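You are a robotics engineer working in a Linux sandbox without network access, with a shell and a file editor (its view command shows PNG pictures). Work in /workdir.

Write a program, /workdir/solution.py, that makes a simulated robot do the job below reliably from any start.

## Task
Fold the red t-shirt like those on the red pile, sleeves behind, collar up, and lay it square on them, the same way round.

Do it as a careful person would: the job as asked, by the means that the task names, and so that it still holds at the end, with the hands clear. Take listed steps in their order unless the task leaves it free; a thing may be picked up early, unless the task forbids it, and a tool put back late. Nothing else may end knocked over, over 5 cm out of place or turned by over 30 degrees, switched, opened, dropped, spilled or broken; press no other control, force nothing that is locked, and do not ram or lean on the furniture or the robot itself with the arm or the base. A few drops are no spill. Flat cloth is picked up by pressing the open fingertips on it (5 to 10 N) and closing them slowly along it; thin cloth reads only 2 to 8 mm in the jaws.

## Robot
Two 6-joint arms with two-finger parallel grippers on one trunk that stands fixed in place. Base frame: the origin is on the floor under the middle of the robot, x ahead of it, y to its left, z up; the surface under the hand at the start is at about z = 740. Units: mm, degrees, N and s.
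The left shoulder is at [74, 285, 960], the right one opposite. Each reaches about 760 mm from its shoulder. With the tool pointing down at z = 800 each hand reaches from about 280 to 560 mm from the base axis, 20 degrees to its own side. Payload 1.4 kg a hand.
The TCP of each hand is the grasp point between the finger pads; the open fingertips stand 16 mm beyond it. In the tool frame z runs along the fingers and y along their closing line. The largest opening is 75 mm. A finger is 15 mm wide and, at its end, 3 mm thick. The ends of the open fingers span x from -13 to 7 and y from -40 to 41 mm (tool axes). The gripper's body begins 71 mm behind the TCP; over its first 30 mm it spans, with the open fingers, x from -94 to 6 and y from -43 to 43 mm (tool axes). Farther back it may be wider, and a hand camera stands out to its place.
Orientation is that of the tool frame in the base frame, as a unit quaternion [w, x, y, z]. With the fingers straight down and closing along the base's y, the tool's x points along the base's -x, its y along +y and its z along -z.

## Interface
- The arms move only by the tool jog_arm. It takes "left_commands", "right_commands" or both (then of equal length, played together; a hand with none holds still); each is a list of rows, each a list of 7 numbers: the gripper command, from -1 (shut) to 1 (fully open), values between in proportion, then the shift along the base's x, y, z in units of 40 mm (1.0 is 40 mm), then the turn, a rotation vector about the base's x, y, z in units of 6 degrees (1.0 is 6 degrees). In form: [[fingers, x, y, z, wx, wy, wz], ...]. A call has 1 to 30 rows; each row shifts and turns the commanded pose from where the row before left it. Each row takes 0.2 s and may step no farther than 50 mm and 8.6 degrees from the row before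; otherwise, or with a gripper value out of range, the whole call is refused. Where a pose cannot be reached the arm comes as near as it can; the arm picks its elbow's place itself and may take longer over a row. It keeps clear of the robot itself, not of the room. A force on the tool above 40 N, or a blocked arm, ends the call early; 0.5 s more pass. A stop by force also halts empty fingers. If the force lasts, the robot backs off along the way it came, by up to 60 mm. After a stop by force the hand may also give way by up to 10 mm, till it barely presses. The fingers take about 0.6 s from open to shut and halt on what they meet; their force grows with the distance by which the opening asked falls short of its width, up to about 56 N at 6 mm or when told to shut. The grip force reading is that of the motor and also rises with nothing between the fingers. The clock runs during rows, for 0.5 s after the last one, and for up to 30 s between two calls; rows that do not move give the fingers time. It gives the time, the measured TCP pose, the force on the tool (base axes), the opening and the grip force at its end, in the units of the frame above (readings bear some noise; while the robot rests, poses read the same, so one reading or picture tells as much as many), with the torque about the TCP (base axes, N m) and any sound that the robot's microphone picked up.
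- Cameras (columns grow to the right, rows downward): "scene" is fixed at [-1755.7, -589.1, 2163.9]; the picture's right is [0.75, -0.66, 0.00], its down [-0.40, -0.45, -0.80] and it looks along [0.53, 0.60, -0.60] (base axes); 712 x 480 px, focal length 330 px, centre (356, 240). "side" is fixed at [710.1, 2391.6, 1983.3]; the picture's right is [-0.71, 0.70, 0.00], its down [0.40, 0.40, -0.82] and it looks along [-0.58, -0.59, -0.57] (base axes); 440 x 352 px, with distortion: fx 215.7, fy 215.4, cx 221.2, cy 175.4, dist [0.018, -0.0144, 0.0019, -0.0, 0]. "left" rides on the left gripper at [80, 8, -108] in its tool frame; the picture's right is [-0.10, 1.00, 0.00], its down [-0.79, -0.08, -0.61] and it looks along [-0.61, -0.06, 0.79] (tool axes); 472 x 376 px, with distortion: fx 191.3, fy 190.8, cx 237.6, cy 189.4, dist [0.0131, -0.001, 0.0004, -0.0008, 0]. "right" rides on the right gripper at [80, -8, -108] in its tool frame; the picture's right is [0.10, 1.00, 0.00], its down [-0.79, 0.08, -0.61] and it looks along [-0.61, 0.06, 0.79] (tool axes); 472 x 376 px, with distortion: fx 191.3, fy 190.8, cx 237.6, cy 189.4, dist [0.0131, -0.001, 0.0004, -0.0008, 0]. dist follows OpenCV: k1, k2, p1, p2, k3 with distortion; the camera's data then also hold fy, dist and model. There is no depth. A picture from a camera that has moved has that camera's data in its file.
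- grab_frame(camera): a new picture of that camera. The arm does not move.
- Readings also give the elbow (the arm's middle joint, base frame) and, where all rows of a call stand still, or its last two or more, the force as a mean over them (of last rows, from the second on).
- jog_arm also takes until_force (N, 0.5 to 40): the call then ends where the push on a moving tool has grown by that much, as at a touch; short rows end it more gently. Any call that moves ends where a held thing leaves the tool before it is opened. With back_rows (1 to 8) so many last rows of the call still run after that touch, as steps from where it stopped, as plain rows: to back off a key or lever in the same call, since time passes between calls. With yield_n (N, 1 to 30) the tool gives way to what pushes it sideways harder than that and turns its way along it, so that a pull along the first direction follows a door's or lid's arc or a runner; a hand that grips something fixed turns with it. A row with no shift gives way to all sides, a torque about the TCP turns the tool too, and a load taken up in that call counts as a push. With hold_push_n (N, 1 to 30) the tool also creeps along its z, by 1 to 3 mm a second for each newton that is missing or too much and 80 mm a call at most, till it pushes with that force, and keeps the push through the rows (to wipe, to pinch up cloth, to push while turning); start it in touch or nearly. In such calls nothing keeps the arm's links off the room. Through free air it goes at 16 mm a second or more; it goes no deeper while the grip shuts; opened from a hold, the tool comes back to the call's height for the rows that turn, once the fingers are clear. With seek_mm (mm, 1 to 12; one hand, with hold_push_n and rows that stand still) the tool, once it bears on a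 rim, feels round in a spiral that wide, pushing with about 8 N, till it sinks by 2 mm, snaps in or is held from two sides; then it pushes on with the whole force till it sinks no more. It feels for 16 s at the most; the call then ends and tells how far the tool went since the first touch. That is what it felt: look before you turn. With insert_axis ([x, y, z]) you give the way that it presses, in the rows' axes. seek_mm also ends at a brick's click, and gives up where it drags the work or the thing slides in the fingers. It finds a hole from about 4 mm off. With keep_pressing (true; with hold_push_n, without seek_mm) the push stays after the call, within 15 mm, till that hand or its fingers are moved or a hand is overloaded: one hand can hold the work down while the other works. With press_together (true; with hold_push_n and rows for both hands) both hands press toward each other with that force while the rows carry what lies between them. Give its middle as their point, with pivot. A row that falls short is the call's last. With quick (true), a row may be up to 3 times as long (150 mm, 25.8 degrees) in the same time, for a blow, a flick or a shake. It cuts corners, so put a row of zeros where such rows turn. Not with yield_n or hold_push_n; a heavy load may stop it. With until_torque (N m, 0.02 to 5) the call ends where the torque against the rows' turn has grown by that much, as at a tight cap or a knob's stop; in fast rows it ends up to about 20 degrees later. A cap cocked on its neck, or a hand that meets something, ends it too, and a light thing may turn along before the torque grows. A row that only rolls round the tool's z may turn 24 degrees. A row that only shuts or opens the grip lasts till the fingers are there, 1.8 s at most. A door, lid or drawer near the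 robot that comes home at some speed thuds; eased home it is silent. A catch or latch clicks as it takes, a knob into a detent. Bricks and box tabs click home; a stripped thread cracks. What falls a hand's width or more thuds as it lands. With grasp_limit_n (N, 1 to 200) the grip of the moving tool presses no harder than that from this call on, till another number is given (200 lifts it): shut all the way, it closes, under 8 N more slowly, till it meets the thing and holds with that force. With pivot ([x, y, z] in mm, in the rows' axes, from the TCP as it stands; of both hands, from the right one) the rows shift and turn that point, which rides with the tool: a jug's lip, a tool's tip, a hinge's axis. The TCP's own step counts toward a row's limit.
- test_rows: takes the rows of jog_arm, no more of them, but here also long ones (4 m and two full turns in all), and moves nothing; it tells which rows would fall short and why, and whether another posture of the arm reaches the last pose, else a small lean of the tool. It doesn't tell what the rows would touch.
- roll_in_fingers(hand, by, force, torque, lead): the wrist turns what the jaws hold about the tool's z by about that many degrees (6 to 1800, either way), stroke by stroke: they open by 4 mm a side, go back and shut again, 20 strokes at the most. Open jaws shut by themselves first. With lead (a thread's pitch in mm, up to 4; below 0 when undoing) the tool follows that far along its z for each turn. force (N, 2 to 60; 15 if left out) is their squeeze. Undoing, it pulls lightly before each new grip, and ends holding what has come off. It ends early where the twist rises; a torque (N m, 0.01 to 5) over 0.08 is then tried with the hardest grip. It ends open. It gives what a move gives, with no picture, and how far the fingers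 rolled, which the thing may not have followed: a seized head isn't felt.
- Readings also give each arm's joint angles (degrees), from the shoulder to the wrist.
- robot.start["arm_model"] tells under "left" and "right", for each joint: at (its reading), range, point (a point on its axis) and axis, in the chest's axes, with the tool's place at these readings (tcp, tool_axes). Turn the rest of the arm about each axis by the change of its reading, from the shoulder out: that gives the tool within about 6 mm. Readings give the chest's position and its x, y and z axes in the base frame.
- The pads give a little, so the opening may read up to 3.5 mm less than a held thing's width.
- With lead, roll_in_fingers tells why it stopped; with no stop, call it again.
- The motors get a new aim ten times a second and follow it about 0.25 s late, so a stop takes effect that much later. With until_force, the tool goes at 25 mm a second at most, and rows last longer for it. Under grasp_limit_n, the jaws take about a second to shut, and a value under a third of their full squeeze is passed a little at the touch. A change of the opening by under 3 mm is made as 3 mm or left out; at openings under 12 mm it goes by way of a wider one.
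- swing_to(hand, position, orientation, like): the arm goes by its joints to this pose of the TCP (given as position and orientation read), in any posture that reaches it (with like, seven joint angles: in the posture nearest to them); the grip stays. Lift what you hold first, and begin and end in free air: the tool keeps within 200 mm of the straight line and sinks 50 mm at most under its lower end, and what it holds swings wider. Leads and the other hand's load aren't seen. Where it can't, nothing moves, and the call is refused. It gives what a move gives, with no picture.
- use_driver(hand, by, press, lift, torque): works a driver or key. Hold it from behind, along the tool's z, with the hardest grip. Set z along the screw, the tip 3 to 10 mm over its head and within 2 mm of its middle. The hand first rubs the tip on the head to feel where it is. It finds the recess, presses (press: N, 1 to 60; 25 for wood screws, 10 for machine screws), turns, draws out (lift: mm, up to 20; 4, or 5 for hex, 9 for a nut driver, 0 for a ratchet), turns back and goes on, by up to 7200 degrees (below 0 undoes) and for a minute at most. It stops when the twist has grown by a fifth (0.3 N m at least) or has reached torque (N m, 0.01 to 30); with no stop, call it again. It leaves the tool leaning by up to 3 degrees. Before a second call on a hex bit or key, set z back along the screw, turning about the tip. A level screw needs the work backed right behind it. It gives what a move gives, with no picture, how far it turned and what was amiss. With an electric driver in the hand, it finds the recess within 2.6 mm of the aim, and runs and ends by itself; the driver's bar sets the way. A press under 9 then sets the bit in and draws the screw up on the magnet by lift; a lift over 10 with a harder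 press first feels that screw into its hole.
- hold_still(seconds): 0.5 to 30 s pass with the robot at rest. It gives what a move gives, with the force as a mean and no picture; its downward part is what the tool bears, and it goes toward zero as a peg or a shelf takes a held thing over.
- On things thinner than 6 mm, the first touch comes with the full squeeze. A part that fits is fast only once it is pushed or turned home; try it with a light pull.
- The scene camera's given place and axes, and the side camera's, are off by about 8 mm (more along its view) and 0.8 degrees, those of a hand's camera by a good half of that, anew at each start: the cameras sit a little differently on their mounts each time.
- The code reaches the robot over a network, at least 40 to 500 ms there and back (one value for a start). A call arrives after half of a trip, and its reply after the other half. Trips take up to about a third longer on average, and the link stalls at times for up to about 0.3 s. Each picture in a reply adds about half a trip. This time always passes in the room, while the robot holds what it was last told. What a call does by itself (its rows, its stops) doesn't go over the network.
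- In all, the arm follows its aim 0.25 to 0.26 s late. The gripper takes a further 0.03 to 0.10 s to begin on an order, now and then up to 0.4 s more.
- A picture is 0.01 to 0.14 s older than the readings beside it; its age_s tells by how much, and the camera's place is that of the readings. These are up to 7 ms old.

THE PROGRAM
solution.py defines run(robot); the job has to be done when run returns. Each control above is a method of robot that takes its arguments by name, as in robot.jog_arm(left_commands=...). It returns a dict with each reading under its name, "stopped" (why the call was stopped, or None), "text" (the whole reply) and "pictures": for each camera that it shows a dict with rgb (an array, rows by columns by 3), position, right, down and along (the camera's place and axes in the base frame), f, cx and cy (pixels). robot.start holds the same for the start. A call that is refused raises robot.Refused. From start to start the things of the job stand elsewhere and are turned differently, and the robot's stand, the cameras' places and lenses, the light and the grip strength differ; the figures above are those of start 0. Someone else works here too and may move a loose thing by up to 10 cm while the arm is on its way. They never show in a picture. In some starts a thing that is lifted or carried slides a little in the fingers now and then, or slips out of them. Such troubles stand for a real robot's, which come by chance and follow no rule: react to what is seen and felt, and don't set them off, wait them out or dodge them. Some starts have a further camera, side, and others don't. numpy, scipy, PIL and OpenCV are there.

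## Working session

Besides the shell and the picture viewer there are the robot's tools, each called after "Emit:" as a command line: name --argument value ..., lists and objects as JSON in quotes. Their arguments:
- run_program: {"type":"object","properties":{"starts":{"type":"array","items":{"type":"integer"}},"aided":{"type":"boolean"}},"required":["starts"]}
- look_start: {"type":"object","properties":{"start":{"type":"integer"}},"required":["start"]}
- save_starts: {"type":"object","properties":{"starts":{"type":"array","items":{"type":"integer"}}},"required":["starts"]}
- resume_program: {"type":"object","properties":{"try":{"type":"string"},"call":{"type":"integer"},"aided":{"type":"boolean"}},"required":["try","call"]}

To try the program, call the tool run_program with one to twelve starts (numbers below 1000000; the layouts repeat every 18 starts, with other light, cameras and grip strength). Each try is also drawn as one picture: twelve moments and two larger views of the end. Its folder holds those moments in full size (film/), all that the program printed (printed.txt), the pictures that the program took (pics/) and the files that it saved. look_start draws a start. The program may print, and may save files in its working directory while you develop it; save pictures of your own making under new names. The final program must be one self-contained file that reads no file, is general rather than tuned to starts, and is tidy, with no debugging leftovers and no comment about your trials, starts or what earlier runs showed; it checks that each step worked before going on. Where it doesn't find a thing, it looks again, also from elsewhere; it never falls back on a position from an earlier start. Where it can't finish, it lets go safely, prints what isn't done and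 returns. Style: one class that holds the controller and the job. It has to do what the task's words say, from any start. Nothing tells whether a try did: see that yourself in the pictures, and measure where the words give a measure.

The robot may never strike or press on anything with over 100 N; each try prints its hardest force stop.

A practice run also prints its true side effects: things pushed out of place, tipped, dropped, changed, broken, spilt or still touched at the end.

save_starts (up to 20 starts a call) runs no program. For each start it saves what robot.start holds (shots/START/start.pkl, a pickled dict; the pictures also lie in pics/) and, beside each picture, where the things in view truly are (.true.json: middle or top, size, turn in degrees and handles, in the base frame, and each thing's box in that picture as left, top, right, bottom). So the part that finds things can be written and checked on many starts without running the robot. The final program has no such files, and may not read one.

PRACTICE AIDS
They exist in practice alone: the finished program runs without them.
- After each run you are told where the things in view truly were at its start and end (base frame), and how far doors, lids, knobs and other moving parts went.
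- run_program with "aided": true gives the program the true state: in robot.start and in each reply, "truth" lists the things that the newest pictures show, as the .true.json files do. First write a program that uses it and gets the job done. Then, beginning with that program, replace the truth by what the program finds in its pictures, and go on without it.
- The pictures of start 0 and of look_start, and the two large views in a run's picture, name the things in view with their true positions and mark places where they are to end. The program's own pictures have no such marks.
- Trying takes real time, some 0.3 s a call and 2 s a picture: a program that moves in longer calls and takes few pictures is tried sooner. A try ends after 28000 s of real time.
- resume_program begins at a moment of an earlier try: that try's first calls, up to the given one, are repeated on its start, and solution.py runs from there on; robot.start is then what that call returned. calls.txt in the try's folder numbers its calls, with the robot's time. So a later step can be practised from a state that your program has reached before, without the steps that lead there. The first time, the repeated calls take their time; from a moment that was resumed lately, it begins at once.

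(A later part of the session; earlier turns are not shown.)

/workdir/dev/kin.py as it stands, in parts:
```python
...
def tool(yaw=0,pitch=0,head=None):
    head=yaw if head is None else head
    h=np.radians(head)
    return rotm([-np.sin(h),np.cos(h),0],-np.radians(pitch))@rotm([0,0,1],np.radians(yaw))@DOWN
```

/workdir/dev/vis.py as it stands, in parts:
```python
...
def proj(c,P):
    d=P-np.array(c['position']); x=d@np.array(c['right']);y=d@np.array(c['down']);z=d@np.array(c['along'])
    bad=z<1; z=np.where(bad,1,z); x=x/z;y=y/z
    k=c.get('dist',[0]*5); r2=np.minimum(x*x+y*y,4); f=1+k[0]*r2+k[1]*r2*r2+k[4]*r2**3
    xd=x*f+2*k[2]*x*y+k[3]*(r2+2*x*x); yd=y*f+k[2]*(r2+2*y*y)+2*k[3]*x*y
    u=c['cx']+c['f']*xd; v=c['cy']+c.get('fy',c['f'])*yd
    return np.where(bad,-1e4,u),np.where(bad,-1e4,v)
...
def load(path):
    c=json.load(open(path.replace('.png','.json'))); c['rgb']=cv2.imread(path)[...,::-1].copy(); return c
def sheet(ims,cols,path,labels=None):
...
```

View /workdir/v/a.png

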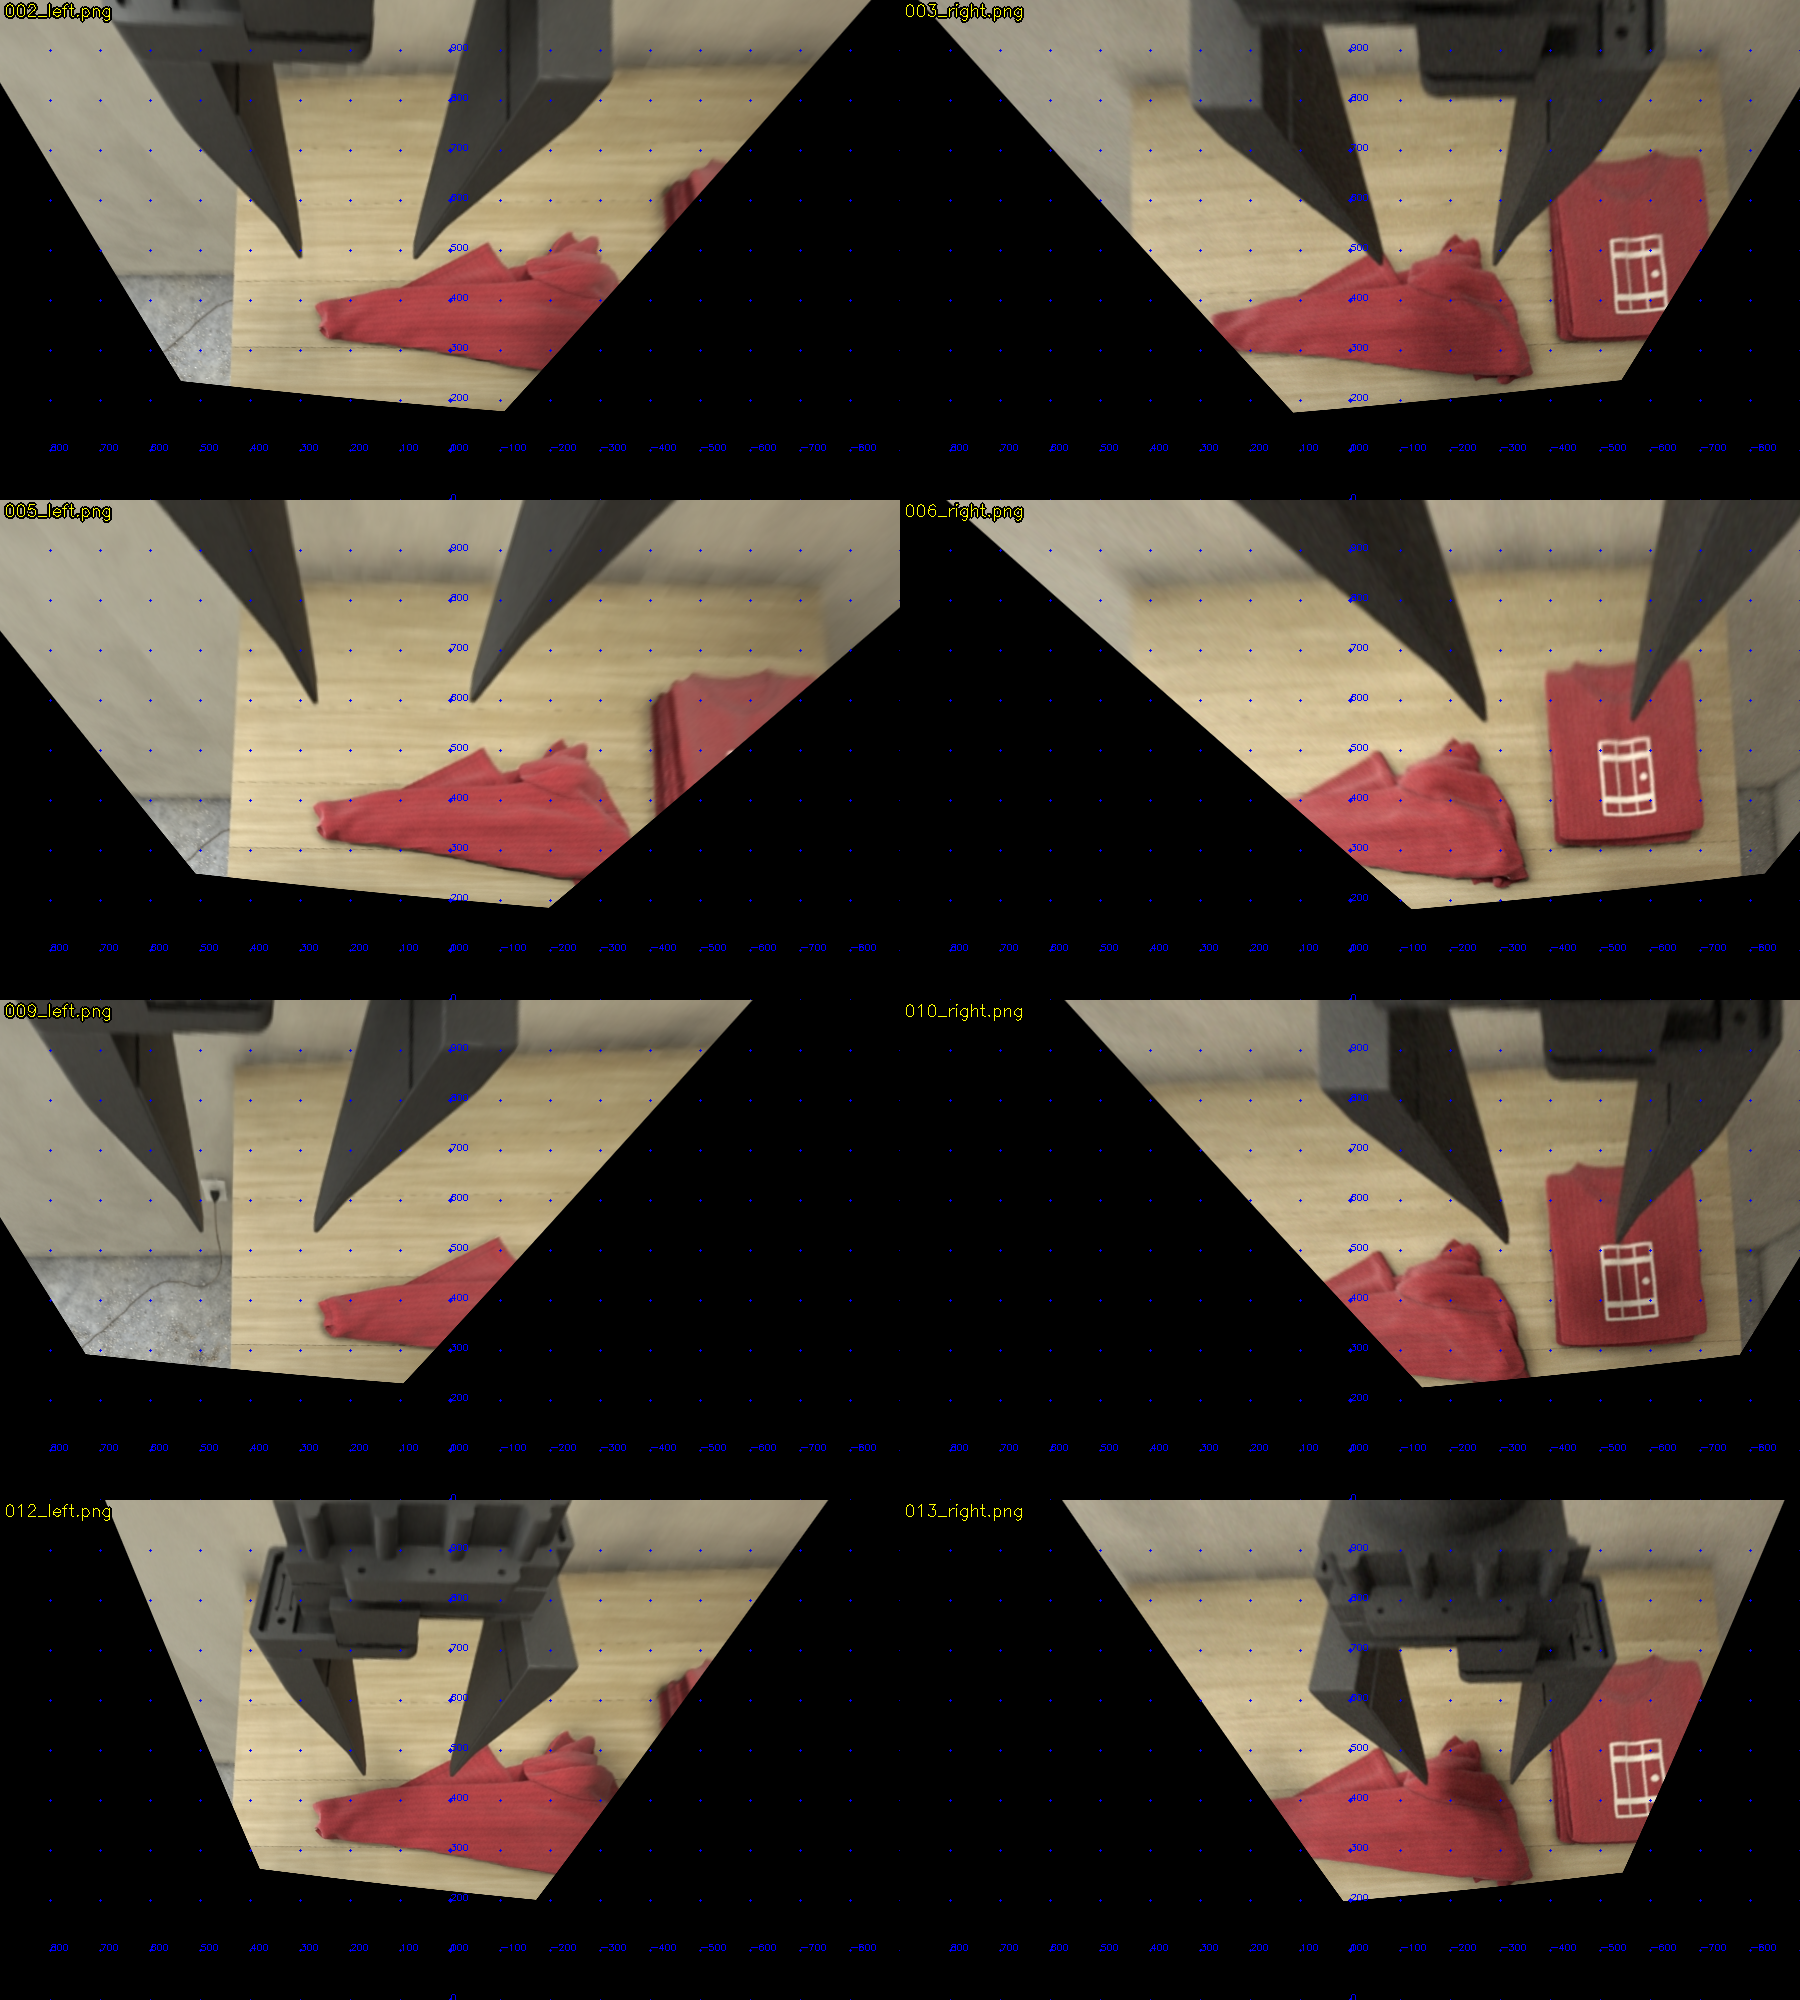

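```bash
cd /workdir; cat > dev/ctl.py <<'EOF'
import time,pickle,os
np.set_printoptions(precision=1,suppress=True,linewidth=160)
def quat2R(q): return Rot.from_quat([q[1],q[2],q[3],q[0]]).as_matrix()
H=('left','right')
BASE={'left':np.array([60,300.]),'right':np.array([60,-300.])}
def head(h,p): return np.degrees(np.arctan2(p[1]-BASE[h][1],p[0]-BASE[h][0]))
class C:
    def __init__(s,robot):
        s.r=robot; s.last=robot.start; s.log=[]
        if 'left_position' not in s.last: s.last=robot.hold_still(seconds=0.5)
        s.g={h:(1 if s.last[h+'_gripper_width']>20 else -1) for h in H}
    def pose(s,h): return np.array(s.last[h+'_position']),quat2R(s.last[h+'_orientation'])
    def jog(s,tag='',**kw):
        t0=time.time(); s.last=s.r.jog_arm(**kw); L=s.last
        print(tag,'rt',round(time.time()-t0,1),'t',L['time'],L['stopped'],*[(h[0],L[h+'_position'],L[h+'_force'],L[h+'_gripper_width'],L[h+'_grasp_force']) for h in H if h+'_commands' in kw],flush=True)
    def path(s,pts,step=40,turn=8,**opt):
        cur={h:s.pose(h) for h in pts[0]}; rows={h:[] for h in cur}
        for t in pts:
            n=1;d={}
            for h in cur:
                p,R=t.get(h,cur[h]); p0,R0=cur[h]; R=R0 if R is None else R; p=np.array(p,float)
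                dp=p-p0; dr=np.degrees(Rot.from_matrix(R@R0.T).as_rotvec()); cur[h]=(p,R)
                d[h]=(dp,dr); n=max(n,int(np.ceil(max(np.linalg.norm(dp)/step,np.linalg.norm(dr)/turn))))
            for h,(dp,dr) in d.items(): rows[h]+=[[s.g[h],*(dp/n/40),*(dr/n/6)]]*n
        N=len(rows[h])
        for k in range(0,N,30): s.jog('go',**{h+'_commands':rows[h][k:k+30] for h in rows},**opt)
    def go(s,step=40,turn=8,opt={},**t): s.path([t],step,turn,**opt)
    def grip(s,n=4,**g):
        s.g.update(g); s.jog('grip',**{h+'_commands':[[s.g[h],0,0,0,0,0,0]]*n for h in g})
    def close(s,hs,push=7,n=10):
        s.jog('press',**{h+'_commands':[[s.g[h],0,0,0,0,0,0]]*6 for h in hs},hold_push_n=push)
        s.jog('close',**{h+'_commands':[[g,0,0,0,0,0,0] for g in np.linspace(s.g[h],-1,n+1)[1:]]+[[-1,0,0,0,0,0,0]]*2 for h in hs},hold_push_n=push)
        for h in hs: s.g[h]=-1
    def grab(s,*cs):
        for c in cs: r=s.r.grab_frame(camera=c)
        for t in r.get('truth',[]):
            if t['name']=='red t-shirt': s.T=t; print('   truth',t['own_corners'],t['neck'],t['lies_open'],t['top_z'])
        return r
EOF
cat > dev/e.py <<'EOF'
def run(robot):
    c=C(robot); c.grab('scene')
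    k=np.array(c.T['own_corners'])
    a=k[0]+[-5,-25,0]; b=k[1]+[-25,5,0]
    Ra=tool(0,0); Rb=tool(head('right',b),28)
    c.g={'left':0.4,'right':0.2}
    Ra=tool(70,0)
    c.go(left=(a+[0,0,90],Ra),right=(b+[-30,-20,90],Rb))
    c.grab('left','right')
    c.go(step=20,left=(a+[0,0,25],Ra),right=(b-Rb[:,2]*25,Rb))
    c.grab('left','right')
    c.close(H)
    print(c.last['text'])
    c.grab('left','right')
    c.go(step=20,left=(a+[0,0,120],Ra),right=(b+[-20,0,120],Rb))
    c.grab('left','right','scene')
    c.go(step=30,left=([420,230,1050],tool(0,30)),right=([420,-130,1050],tool(0,30)))
    c.grab('left','right','scene')
    c.go(step=30,left=([420,230,1350],tool(0,85)),right=([420,-170,1350],tool(0,85)))
    c.grab('left','right','scene','side')
EOF
cat dev/kin.py dev/ctl.py dev/e.py > solution.py
```

```text
(no output)
```

Emit:
run_program --starts '[3]' --aided true

```text
start 3: the program ran to its end; ended at 25 s after 24 calls; force stops 0; side effects: shirt is still touched; picture: runs/003_start3/film.png
truly, at the start (base frame, mm): red t-shirt middle [391.0, 7.0, 756.0], its own corners (two of the hem, then the upper outer ends) [[357.0, 395.0, 743.0], [524.0, 67.0, 742.0], [534.0, -62.0, 741.0], [470.0, -138.0, 741.0]], the middle of its top edge [263.0, -197.0, 746.0], 32% lying open; folded red t-shirt middle [464.0, -454.0, 769.0], turned -88.0 degrees; folded red t-shirt middle [470.0, -449.0, 749.0], turned -91.0 degrees
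truly, at the end (base frame, mm): red t-shirt middle [422.0, 39.0, 1010.0], its own corners (two of the hem, then the upper outer ends) [[430.0, 231.0, 1365.0], [444.0, -170.0, 1355.0], [394.0, -178.0, 788.0], [416.0, 262.0, 820.0]], the middle of its top edge [350.0, 72.0, 746.0], 13% lying open
8.0, 741.0]] [263.0, -197.0, 746.0] 0.32 799.0
go rt 3.8 t 4.2 None ('l', [356.5, 370.8, 770.8], [0.1, 0.2, 0.5], 53.0, 0.0) ('r', [489.2, 65.7, 765.7], [-5.5, -4.2, 1.7], 45.1, 0.0)
   truth [[357.0, 396.0, 744.0], [526.0, 68.0, 742.0], [534.0, -62.0, 741.0], [470.0, -138.0, 741.0]] [263.0, -197.0, 746.0] 0.33 799.0
press rt 10.5 t 6.2 None ('l', [356.7, 369.3, 758.1], [-0.1, 0.1, 5.9], 51.9, 0.8) ('r', [498.5, 74.3, 763.8], [-2.2, -1.0, 4.9], 45.1, 0.1)
close rt 65.9 t 15.9 None ('l', [354.8, 368.6, 756.6], [-0.4, 1.1, 9.3], 5.9, 6.1) ('r', [526.6, 102.2, 763.0], [3.3, 3.1, 9.0], 3.1, 57.9)
time: 15.9
left_position: [354.8, 368.6, 756.6]
left_orientation: [-0.001, -0.575, 0.818, -0.004]
left_force: [-0.4, 1.1, 9.3]
left_mean force: [-1.08, 1.12, 9.38]
left_torque: [-0.01, 0.1, 0.02]
left_gripper_width: 5.9
left_grasp_force: 6.1
left_joint angles: [-19.8, 31.9, 0.0, 119.8, 28.2, 89.5, 50.4]
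left_elbow: [210.2, 353.9, 1183.9]
right_position: [526.6, 102.2, 763.0]
right_orientation: [0.277, -0.335, 0.893, 0.113]
right_force: [3.3, 3.1, 9.0]
right_mean force: [-5.15, -3.78, 7.84]
right_torque: [-0.06, 0.13, 0.08]
right_gripper_width: 3.1
right_grasp_force: 57.9
right_joint angles: [40.4, 71.2, 0.0, 46.3, 27.7, 88.7, -0.3]
right_elbow: [265.2, -125.1, 1044.9]
left joints allow a turn about the tool's z of: [180.0, -60.0]
right joints allow a turn about the tool's z of: [120.0, -120.0]
chest position: [-0.3, -0.2, 960.0]
chest axes: [[1.0, 0.0, 0.0004], [0.0, 1.0, 0.0002], [-0.0004, -0.0002, 1.0]]
   truth [[357.0, 383.0, 745.0], [545.0, 101.0, 751.0], [534.0, -62.0, 741.0], [470.0, -138.0, 741.0]] [263.0, -197.0, 746.0] 0.34 798.0
go rt 12.8 t 17.9 None ('l', [351.0, 366.9, 847.8], [0.3, -0.1, -1.0], 4.0, 57.9) ('r', [461.4, 51.6, 810.4], [0.6, 1.2, -0.8], 3.1, 58.3)
   truth [[355.0, 382.0, 833.0], [485.0, 51.0, 789.0], [534.0, -62.0, 741.0], [470.0, -137.0, 741.0]] [263.0, -197.0, 746.0] 0.31 856.0
go rt 21.2 t 21.0 None ('l', [423.0, 231.6, 1051.5], [-2.0, 0.8, -1.3], 3.7, 58.2) ('r', [418.5, -128.6, 1051.1], [-4.1, -2.2, -4.2], 3.1, 57.7)
   truth [[444.0, 234.0, 1049.0], [439.0, -137.0, 1036.0], [534.0, -62.0, 741.0], [470.0, -140.0, 741.0]] [263.0, -197.0, 746.0] 0.24 1064.0
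go rt 23.5 t 24.3 None ('l', [418.5, 231.7, 1345.3], [-0.7, 1.9, -4.9], 3.7, 57.5) ('r', [421.0, -166.4, 1347.3], [-0.8, 0.2, -3.4], 3.1, 58.9)
   truth [[430.0, 231.0, 1365.0], [444.0, -170.0, 1355.0], [397.0, -172.0, 788.0], [422.0, 262.0, 821.0]] [350.0, 72.0, 746.0] 0.13 1381.0
```

```bash
cd /workdir; cat > dev/show.py <<'EOF'
import sys
from vis import *
d=sys.argv[1]
if not os.path.isdir(d): d=sorted(glob.glob(f'/workdir/runs/{int(d):03d}_*'))[int(os.environ.get('K',0))]
lo=int(sys.argv[2]) if len(sys.argv)>2 else 1; hi=int(sys.argv[3]) if len(sys.argv)>3 else 9999
cams=sys.argv[4].split(',') if len(sys.argv)>4 else ['left','right','scene','side']
ims=[];lab=[]
for f in sorted(glob.glob(d+'/pics/*.png')):
    n,cam=os.path.basename(f)[:-4].split('_')
    if not lo<=int(n)<=hi or cam not in cams: continue
    c=load(f); im=c['rgb']
    if cam in('scene','side'):
        u,v=proj(c,np.array([400,-50,950.])); dist=(np.array([400,-50,950.])-c['position'])@np.array(c['along']); w=c['f']*900/dist; 
        s=236/w; im=cv2.warpAffine(im,np.array([[s,0,236-s*u],[0,s,188-s*v]]),(472,376),flags=cv2.INTER_CUBIC)
    ims.append(im);lab.append(f'{n} {cam}')
sheet(ims,4,'/workdir/v/a.png',lab)
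EOF
cd dev; python3 show.py 3; head -5 ../runs/003*/printed.txt
```

```text
   truth [[357.0, 395.0, 743.0], [524.0, 67.0, 742.0], [534.0, -62.0, 741.0], [470.0, -138.0, 741.0]] [263.0, -197.0, 746.0] 0.32 799.0
go rt 2.0 t 2.5 None ('l', [349.2, 371.4, 833.0], [-2.6, -1.9, 0.3], 53.0, 0.1) ('r', [468.0, 50.7, 835.2], [-1.0, -1.5, -0.9], 45.1, 0.0)
   truth [[357.0, 395.0, 743.0], [524.0, 67.0, 742.0], [534.0, -62.0, 741.0], [470.0, -138.0, 741.0]] [263.0, -197.0, 746.0] 0.32 799.0
go rt 3.8 t 4.2 None ('l', [356.5, 370.8, 770.8], [0.1, 0.2, 0.5], 53.0, 0.0) ('r', [489.2, 65.7, 765.7], [-5.5, -4.2, 1.7], 45.1, 0.0)
   truth [[357.0, 396.0, 744.0], [526.0, 68.0, 742.0], [534.0, -62.0, 741.0], [470.0, -138.0, 741.0]] [263.0, -197.0, 746.0] 0.33 799.0
```

View /workdir/v/a.png

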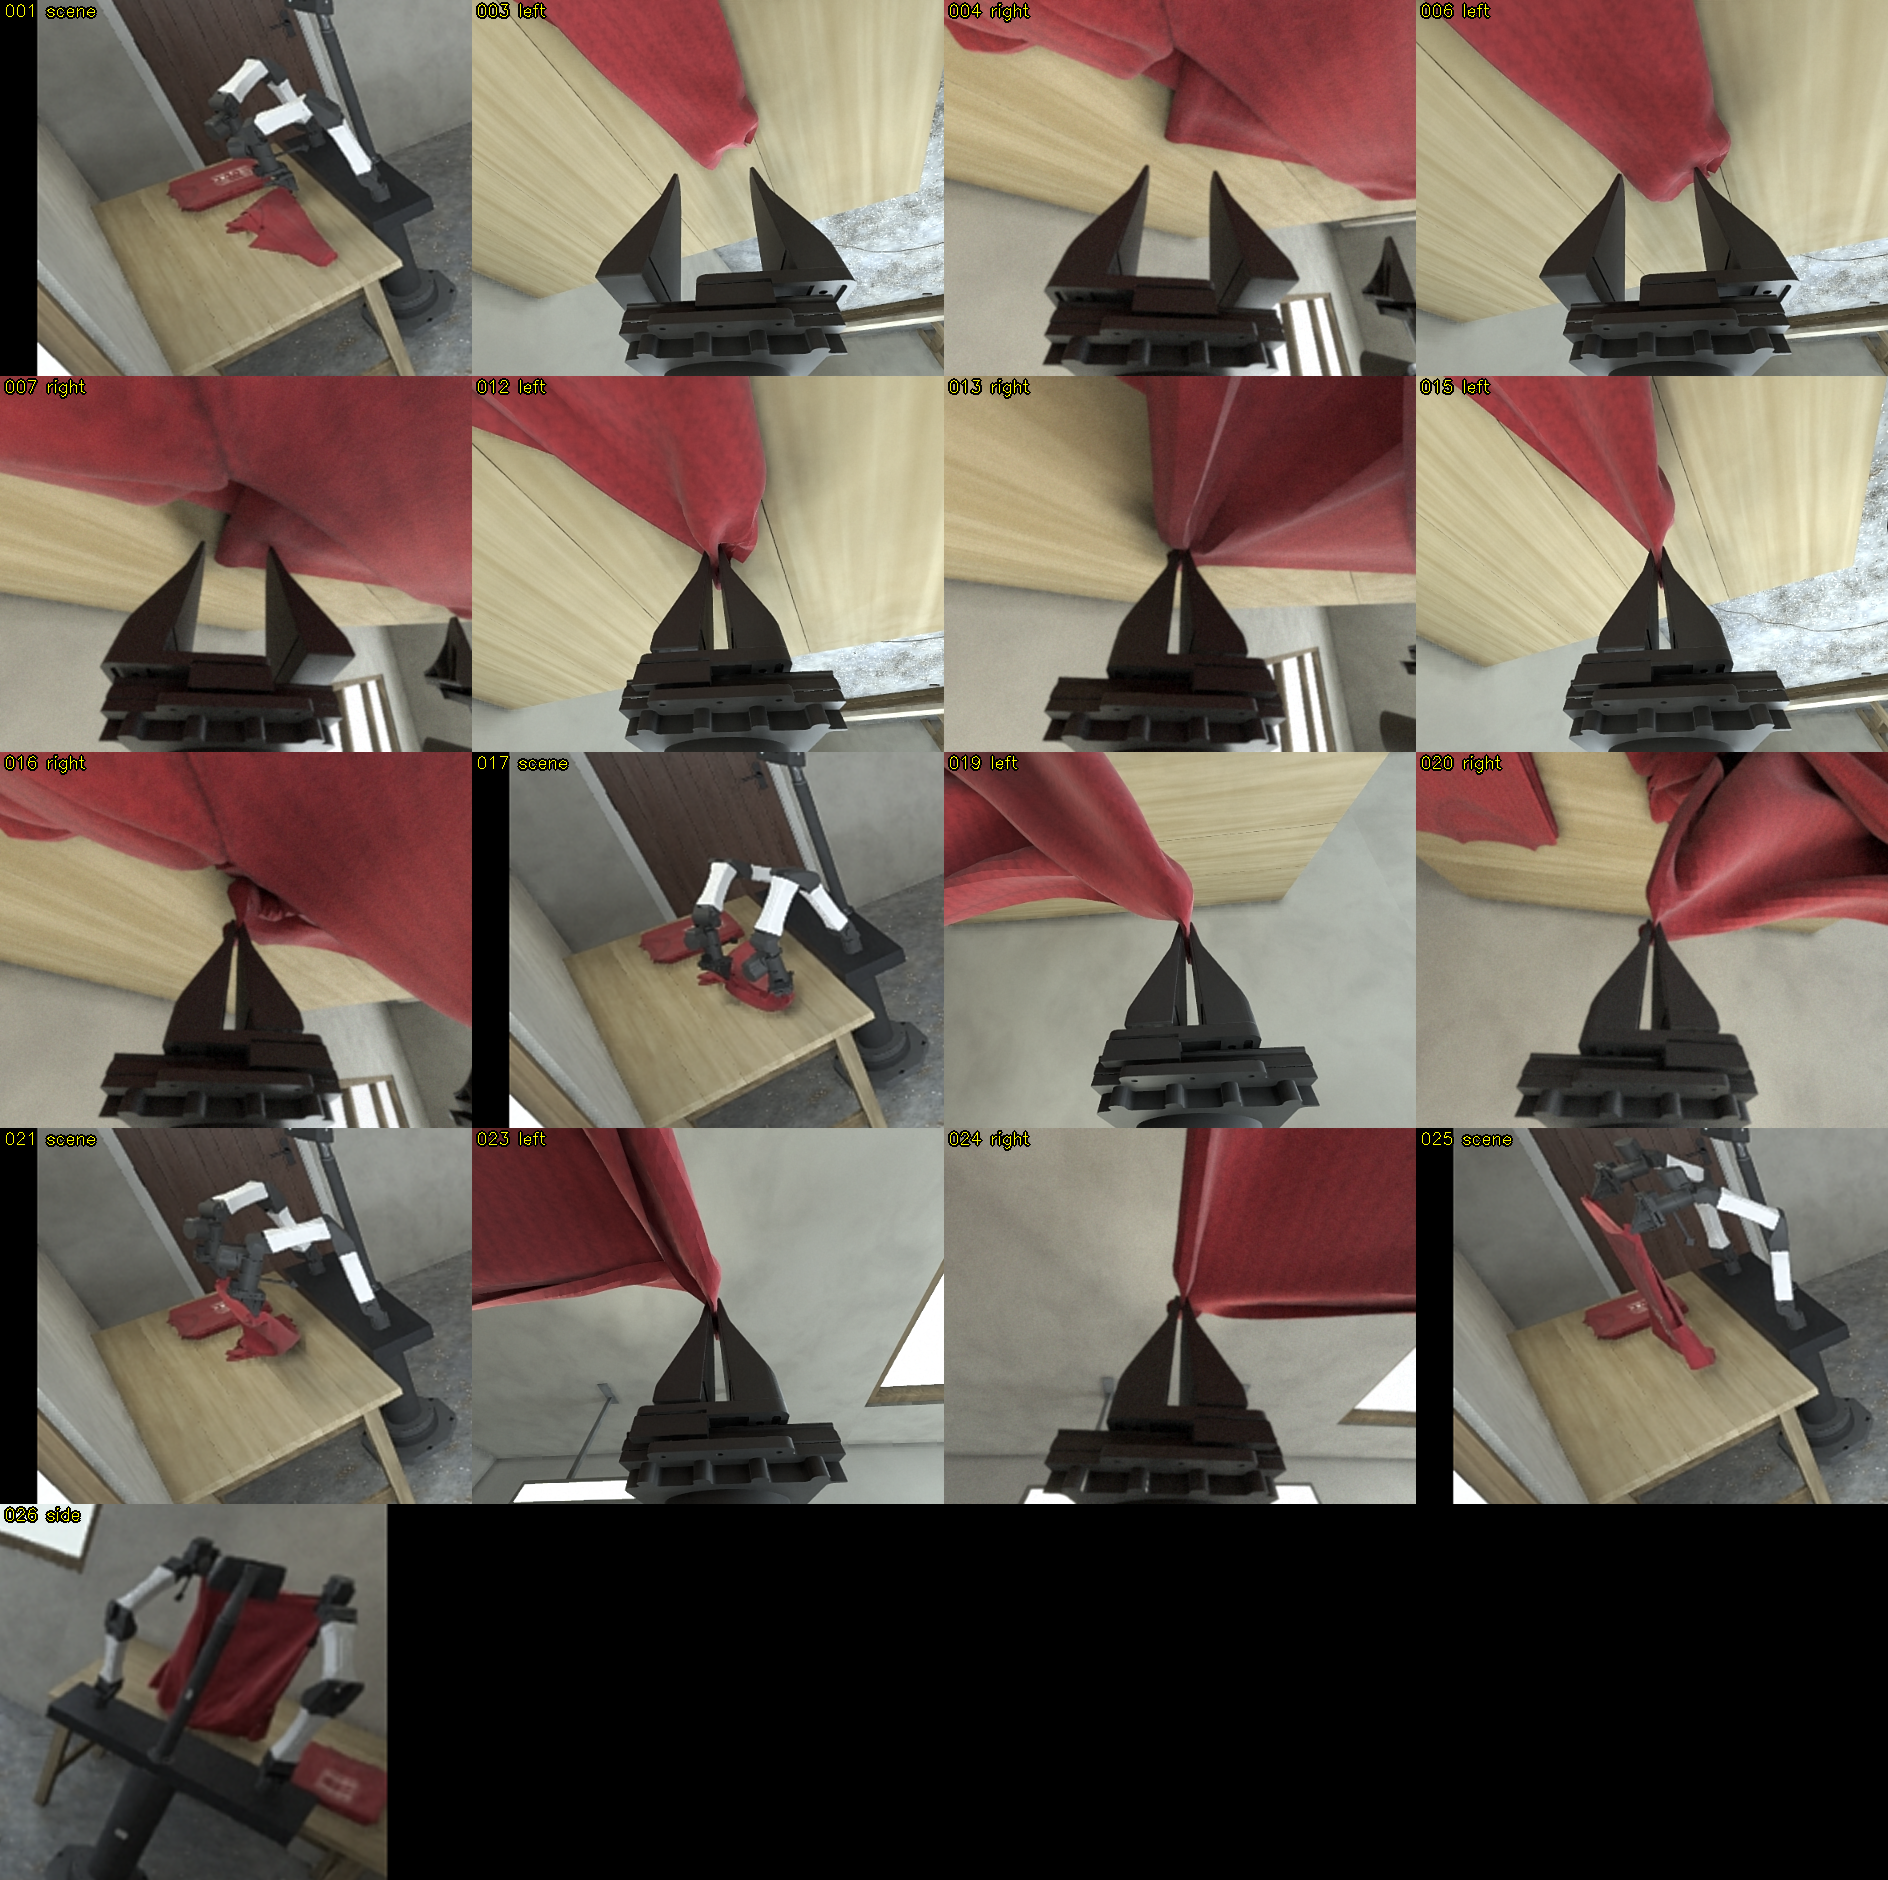

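```bash
cd /workdir; cat > dev/e.py <<'EOF'
def test(c,h,p,R):
    p0,R0=c.pose(h); dp=np.array(p)-p0; dr=np.degrees(Rot.from_matrix(R@R0.T).as_rotvec())
    return c.r.test_rows(**{h+'_commands':[[1,*(dp/40),*(dr/6)]]})
def run(robot):
    c=C(robot)
    t0=time.time();r=test(c,'left',[200,0,756],tool(0,0)); print(r,time.time()-t0)
    c.go(left=([400,390,800],tool(0,0)),right=([400,-450,900],tool(0,0)))
    for k in range(2): c.grip(2,left=1)
    c.go(step=20,left=([400,390,765],tool(0,0)))
    for k in range(9): c.jog('down4',left_commands=[[1,0,0,-0.1,0,0,0]])
    for k in range(2): c.grip(2,left=1)
    c.jog('x',left_commands=[[g,0,0,0.001,0,0,0] for g in np.linspace(1,-1,8)])
    c.jog('x',left_commands=[[1,0,0,0.1,0,0,0]])
    c.jog('x',left_commands=[[1,0,0,0.1,0,0,0]])
    c.go(left=([350,350,900],tool(0,0)))
    for y in (300,143,0,-143,-300):
      for yaw,pit in ((0,0),(-90,0),(0,-25)):
        out=[]
        for x in (260,220,180,140):
            p=[x,y,758]; hd=head('left',p)
            r=test(c,'left',p,tool(yaw,pit,0)); out.append((x,r['text'][:150]))
        print(y,yaw,pit,out,flush=True)
EOF
cat dev/kin.py dev/ctl.py dev/e.py > solution.py
```

```text
(no output)
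```

Emit:
run_program --starts '[0]'

```text
start 0: the program ran to its end; ended at 24 s after 80 calls; force stops 0; side effects: none; picture: runs/004_start0/film.png
truly, at the start (base frame, mm): red t-shirt middle [386.0, -118.0, 756.0], its own corners (two of the hem, then the upper outer ends) [[383.0, 272.0, 743.0], [523.0, -69.0, 742.0], [523.0, -199.0, 741.0], [453.0, -269.0, 741.0]], the middle of its top edge [242.0, -311.0, 746.0], 33% lying open; folded red t-shirt middle [495.0, -555.0, 769.0], turned -88.0 degrees; folded red t-shirt middle [500.0, -550.0, 749.0], turned -90.0 degrees
truly, at the end (base frame, mm): red t-shirt middle [386.0, -118.0, 756.0], its own corners (two of the hem, then the upper outer ends) [[383.0, 272.0, 743.0], [523.0, -69.0, 742.0], [523.0, -199.0, 741.0], [453.0, -269.0, 741.0]], the middle of its top edge [242.0, -311.0, 746.0], 33% lying open; folded red t-shirt middle [495.0, -555.0, 769.0], turned -88.0 degrees; folded red t-shirt middle [500.0, -550.0, 749.0], turned -90.0 degrees
ll short: row 1 (row 1: the arm would meet the robot's body; short by 195.0 mm and 34.0 degrees; no clear posture reaches the last p")]
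-143 0 -25 [(260, 'left hand would fall short: row 1 (row 1: joint 4 at its end (1 is at the shoulder); short by 29.0 mm and 2.0 degrees; no clear posture reaches the la'), (220, 'every row is in reach'), (180, 'every row is in reach'), (140, "left hand would fall short: row 1 (row 1: the arm would meet the robot's body; short by 56.0 mm and 2.0 degrees; no clear posture reaches the last pos")]
-300 0 0 [(260, "left hand would fall short: row 1 (row 1: the arm can't take that pose from this posture; short by 135.0 mm and 1.0 degrees; no clear posture reaches "), (220, "left hand would fall short: row 1 (row 1: the arm can't take that pose from this posture; short by 118.0 mm and 1.0 degrees; no clear posture reaches "), (180, "left hand would fall short: row 1 (row 1: the arm can't take that pose from this posture; short by 104.0 mm and 1.0 degrees; no clear posture reaches "), (140, "left hand would fall short: row 1 (row 1: the arm would meet the robot's body; short by 104.0 mm and 1.0 degrees; no clear posture reaches the last po")]
-300 -90 0 [(260, "left hand would fall short: row 1 (row 1: the arm can't take that pose from this posture; short by 167.0 mm and 24.0 degrees; no clear posture reaches"), (220, "left hand would fall short: row 1 (row 1: the arm can't take that pose from this posture; short by 154.0 mm and 22.0 degrees; no clear posture reaches"), (180, "left hand would fall short: row 1 (row 1: the arm would meet the robot's body; short by 170.0 mm and 23.0 degrees; no clear posture reaches the last p"), (140, "left hand would fall short: row 1 (row 1: the arm would meet the robot's body; short by 253.0 mm and 34.0 degrees; no clear posture reaches the last p")]
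-300 0 -25 [(260, 'left hand would fall short: row 1 (row 1: joint 4 at its end (1 is at the shoulder); short by 185.0 mm and 8.0 degrees; no clear posture reaches the l'), (220, 'left hand would fall short: row 1 (row 1: joint 4 at its end (1 is at the shoulder); short by 163.0 mm and 7.0 degrees; no clear posture reaches the l'), (180, 'left hand would fall short: row 1 (row 1: joint 4 at its end (1 is at the shoulder); short by 144.0 mm and 5.0 degrees; no clear posture reaches the l'), (140, 'left hand would fall short: row 1 (row 1: joint 4 at its end (1 is at the shoulder); short by 127.0 mm and 5.0 degrees; no clear posture reaches the l')]
```

```bash
cd /workdir; cut -c1-700 runs/004*/printed.txt
```

```text
{'stopped': None, 'text': 'every row is in reach', 'every row is in reach': '', 'pictures': {}} 0.27010488510131836
go rt 2.6 t 2.8 None ('l', [397.8, 390.8, 800.5], [0.8, 0.2, 0.8], 75.0, 0.2) ('r', [399.1, -448.6, 901.9], [-5.1, 1.6, -1.4], 75.0, 0.1)
grip rt 0.9 t 3.8 None ('l', [398.0, 390.5, 800.7], [-0.8, -0.5, 1.1], 75.0, 0.0)
grip rt 0.8 t 4.8 None ('l', [398.0, 390.6, 800.7], [-1.0, -0.4, -0.1], 75.0, 0.0)
go rt 1.0 t 5.7 None ('l', [403.6, 388.4, 766.9], [2.8, 0.7, -0.9], 75.0, 0.1)
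down4 rt 1.4 t 6.5 None ('l', [402.7, 389.6, 762.5], [-0.6, 0.2, 0.7], 75.0, 0.1)
down4 rt 0.8 t 7.2 None ('l', [403.5, 388.5, 759.1], [2.3, 1.3, 0.0], 75.0, 0.1)
down4 rt 0.7 t 8.0 None ('l', [402.9, 390.0, 756.6], [-3.8, -0.8, 2.8], 75.0, 0.2)
down4 rt 0.8 t 8.7 None ('l', [403.2, 389.8, 756.7], [-1.3, 0.1, 4.1], 75.0, 0.0)
down4 rt 0.7 t 9.5 None ('l', [403.2, 389.8, 756.5], [-2.0, -0.9, 6.9], 75.0, 0.0)
down4 rt 0.8 t 10.2 None ('l', [403.1, 390.0, 756.2], [-4.8, -0.8, 8.8], 75.0, 0.0)
down4 rt 0.9 t 11.0 None ('l', [403.2, 389.5, 755.9], [-2.0, -0.3, 10.8], 75.0, 0.0)
down4 rt 1.5 t 11.8 None ('l', [403.4, 388.7, 755.7], [-0.6, 0.9, 12.5], 75.0, 0.1)
down4 rt 0.8 t 12.5 None ('l', [403.3, 389.3, 755.6], [-3.6, -1.1, 14.5], 75.0, 0.0)
grip rt 0.9 t 13.5 None ('l', [403.2, 389.3, 755.7], [-2.3, 1.4, 14.2], 75.0, 0.0)
grip rt 0.9 t 14.4 None ('l', [403.3, 389.3, 755.6], [-2.9, 0.1, 14.1], 75.0, 0.0)
x rt 2.4 t 16.8 None ('l', [406.6, 386.2, 755.2], [-0.5, -1.1, 15.0], 0.0, 38.7)
x rt 1.7 t 18.0 None ('l', [406.9, 416.9, 759.4], [-2.2, 5.3, 12.3], 74.5, 0.0)
x rt 0.9 t 18.8 None ('l', [407.0, 416.9, 759.6], [-0.1, 5.6, 10.6], 74.5, 0.0)
go rt 1.9 t 20.3 None ('l', [344.8, 324.1, 874.9], [1.3, 0.1, -1.6], 75.0, 0.0)
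300 0 0 [(260, 'every row is in reach'), (220, 'every row is in reach'), (180, "left hand would fall short: row 1 (row 1: the arm would meet the robot's body; short by 29.0 mm and 1.0 degrees; no clear posture reaches the last pos"), (140, "left hand would fall short: row 1 (row 1: the arm would meet the robot's body; short by 91.0 mm and 2.0 degrees; no clear posture reaches the last pos")]
300 -90 0 [(260, 'every row is in reach'), (220, "left hand would fall short: row 1 (row 1: the arm would meet the robot's body; short by 9.0 mm and 5.0 degrees; no clear posture reaches the last pose"), (180, "left hand would fall short: row 1 (row 1: the arm would meet the robot's body; short by 54.0 mm and 23.0 degrees; no clear posture reaches the last po"), (140, "left hand would fall short: row 1 (row 1: the arm would meet the robot's body; short by 90.0 mm and 34.0 degrees; no clear posture reaches the last po")]
300 0 -25 [(260, 'every row is in reach'), (220, 'every row is in reach'), (180, 'every row is in reach'), (140, "left hand would fall short: row 1 (row 1: the arm would meet the robot's body; short by 23.0 mm and 2.0 degrees; no clear posture reaches the last pos")]
143 0 0 [(260, 'every row is in reach'), (220, 'every row is in reach'), (180, 'every row is in reach'), (140, "left hand would fall short: row 1 (row 1: the arm would meet the robot's body; short by 42.0 mm and 1.0 degrees; no clear posture reaches the last pos")]
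143 -90 0 [(260, 'every row is in reach'), (220, "left hand would fall short: row 1 (row 1: the arm would meet the robot's body; short by 13.0 mm and 5.0 degrees; no clear posture reaches the last pos"), (180, "left hand would fall short: row 1 (row 1: the arm would meet the robot's body; short by 71.0 mm and 23.0 degrees; no clear posture reaches the last po"), (140, "left hand would fall short: row 1 (row 1: the arm would meet the robot's body; short by 112.0 mm and 34.0 degrees; no clear posture reaches the last p")]
143 0 -25 [(260, 'every row is in reach'), (220, 'every row is in reach'), (180, 'every row is in reach'), (140, "left hand would fall short: row 1 (row 1: the arm would meet the robot's body; short by 26.0 mm and 2.0 degrees; no clear posture reaches the last pos")]
0 0 0 [(260, 'every row is in reach'), (220, 'every row is in reach'), (180, 'every row is in reach'), (140, "left hand would fall short: row 1 (row 1: the arm would meet the robot's body; short by 61.0 mm and 1.0 degrees; no clear posture reaches the last pos")]
0 -90 0 [(260, 'every row is in reach'), (220, "left hand would fall short: row 1 (row 1: the arm would meet the robot's body; short by 19.0 mm and 5.0 degrees; no clear posture reaches the last pos"), (180, "left hand would fall short: row 1 (row 1: the arm would meet the robot's body; short by 100.0 mm and 23.0 degrees; no clear posture reaches the last p"), (140, "left hand would fall short: row 1 (row 1: the arm would meet the robot's body; short by 150.0 mm and 34.0 degrees; no clear posture reaches the last p")]
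0 0 -25 [(260, 'every row is in reach'), (220, 'every row is in reach'), (180, 'every row is in reach'), (140, "left hand would fall short: row 1 (row 1: the arm would meet the robot's body; short by 45.0 mm and 3.0 degrees; no clear posture reaches the last pos")]
-143 0 0 [(260, 'every row is in reach'), (220, 'every row is in reach'), (180, 'every row is in reach'), (140, "left hand would fall short: row 1 (row 1: the arm would meet the robot's body; short by 81.0 mm and 1.0 degrees; no clear posture reaches the last pos")]
-143 -90 0 [(260, 'every row is in reach'), (220, "left hand would fall short: row 1 (row 1: the arm would meet the robot's body; short by 25.0 mm and 5.0 degrees; no clear posture reaches the last pos"), (180, "left hand would fall short: row 1 (row 1: the arm would meet the robot's body; short by 133.0 mm and 23.0 degrees; no clear posture reaches the last p"), (140, "left hand would fall short: row 1 (row 1: the arm would meet the robot's body; short by 195.0 mm and 34.0 degrees; no clear posture reaches the last p")]
-143 0 -25 [(260, 'left hand would fall short: row 1 (row 1: joint 4 at its end (1 is at the shoulder); short by 29.0 mm and 2.0 degrees; no clear posture reaches the la'), (220, 'every row is in reach'), (180, 'every row is in reach'), (140, "left hand would fall short: row 1 (row 1: the arm would meet the robot's body; short by 56.0 mm and 2.0 degrees; no clear posture reaches the last pos")]
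-300 0 0 [(260, "left hand would fall short: row 1 (row 1: the arm can't take that pose from this posture; short by 135.0 mm and 1.0 degrees; no clear posture reaches "), (220, "left hand would fall short: row 1 (row 1: the arm can't take that pose from this posture; short by 118.0 mm and 1.0 degrees; no clear posture reaches "), (180, "left hand would fall short: row 1 (row 1: the arm can't take that pose from this posture; short by 104.0 mm and 1.0 degrees; no clear posture reaches "), (140, "left hand would fall short: row 1 (row 1: the arm would meet the robot's body; short by 104.0 mm and 1.0 degrees; no clear posture reaches the last po")]
-300 -90 0 [(260, "left hand would fall short: row 1 (row 1: the arm can't take that pose from this posture; short by 167.0 mm and 24.0 degrees; no clear posture reaches"), (220, "left hand would fall short: row 1 (row 1: the arm can't take that pose from this posture; short by 154.0 mm and 22.0 degrees; no clear posture reaches"), (180, "left hand would fall short: row 1 (row 1: the arm would meet the robot's body; short by 170.0 mm and 23.0 degrees; no clear posture reaches the last p"), (140, "left hand would fall short: row 1 (row 1: the arm would meet the robot's body; short by 253.0 mm and 34.0 degrees; no clear posture reaches the last p")]
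-300 0 -25 [(260, 'left hand would fall short: row 1 (row 1: joint 4 at its end (1 is at the shoulder); short by 185.0 mm and 8.0 degrees; no clear posture reaches the l'), (220, 'left hand would fall short: row 1 (row 1: joint 4 at its end (1 is at the shoulder); short by 163.0 mm and 7.0 degrees; no clear posture reaches the l'), (180, 'left hand would fall short: row 1 (row 1: joint 4 at its end (1 is at the shoulder); short by 144.0 mm and 5.0 degrees; no clear posture reaches the l'), (140, 'left hand would fall short: row 1 (row 1: joint 4 at its end (1 is at the shoulder); short by 127.0 mm and 5.0 degrees; no clear posture reaches the l')]
```

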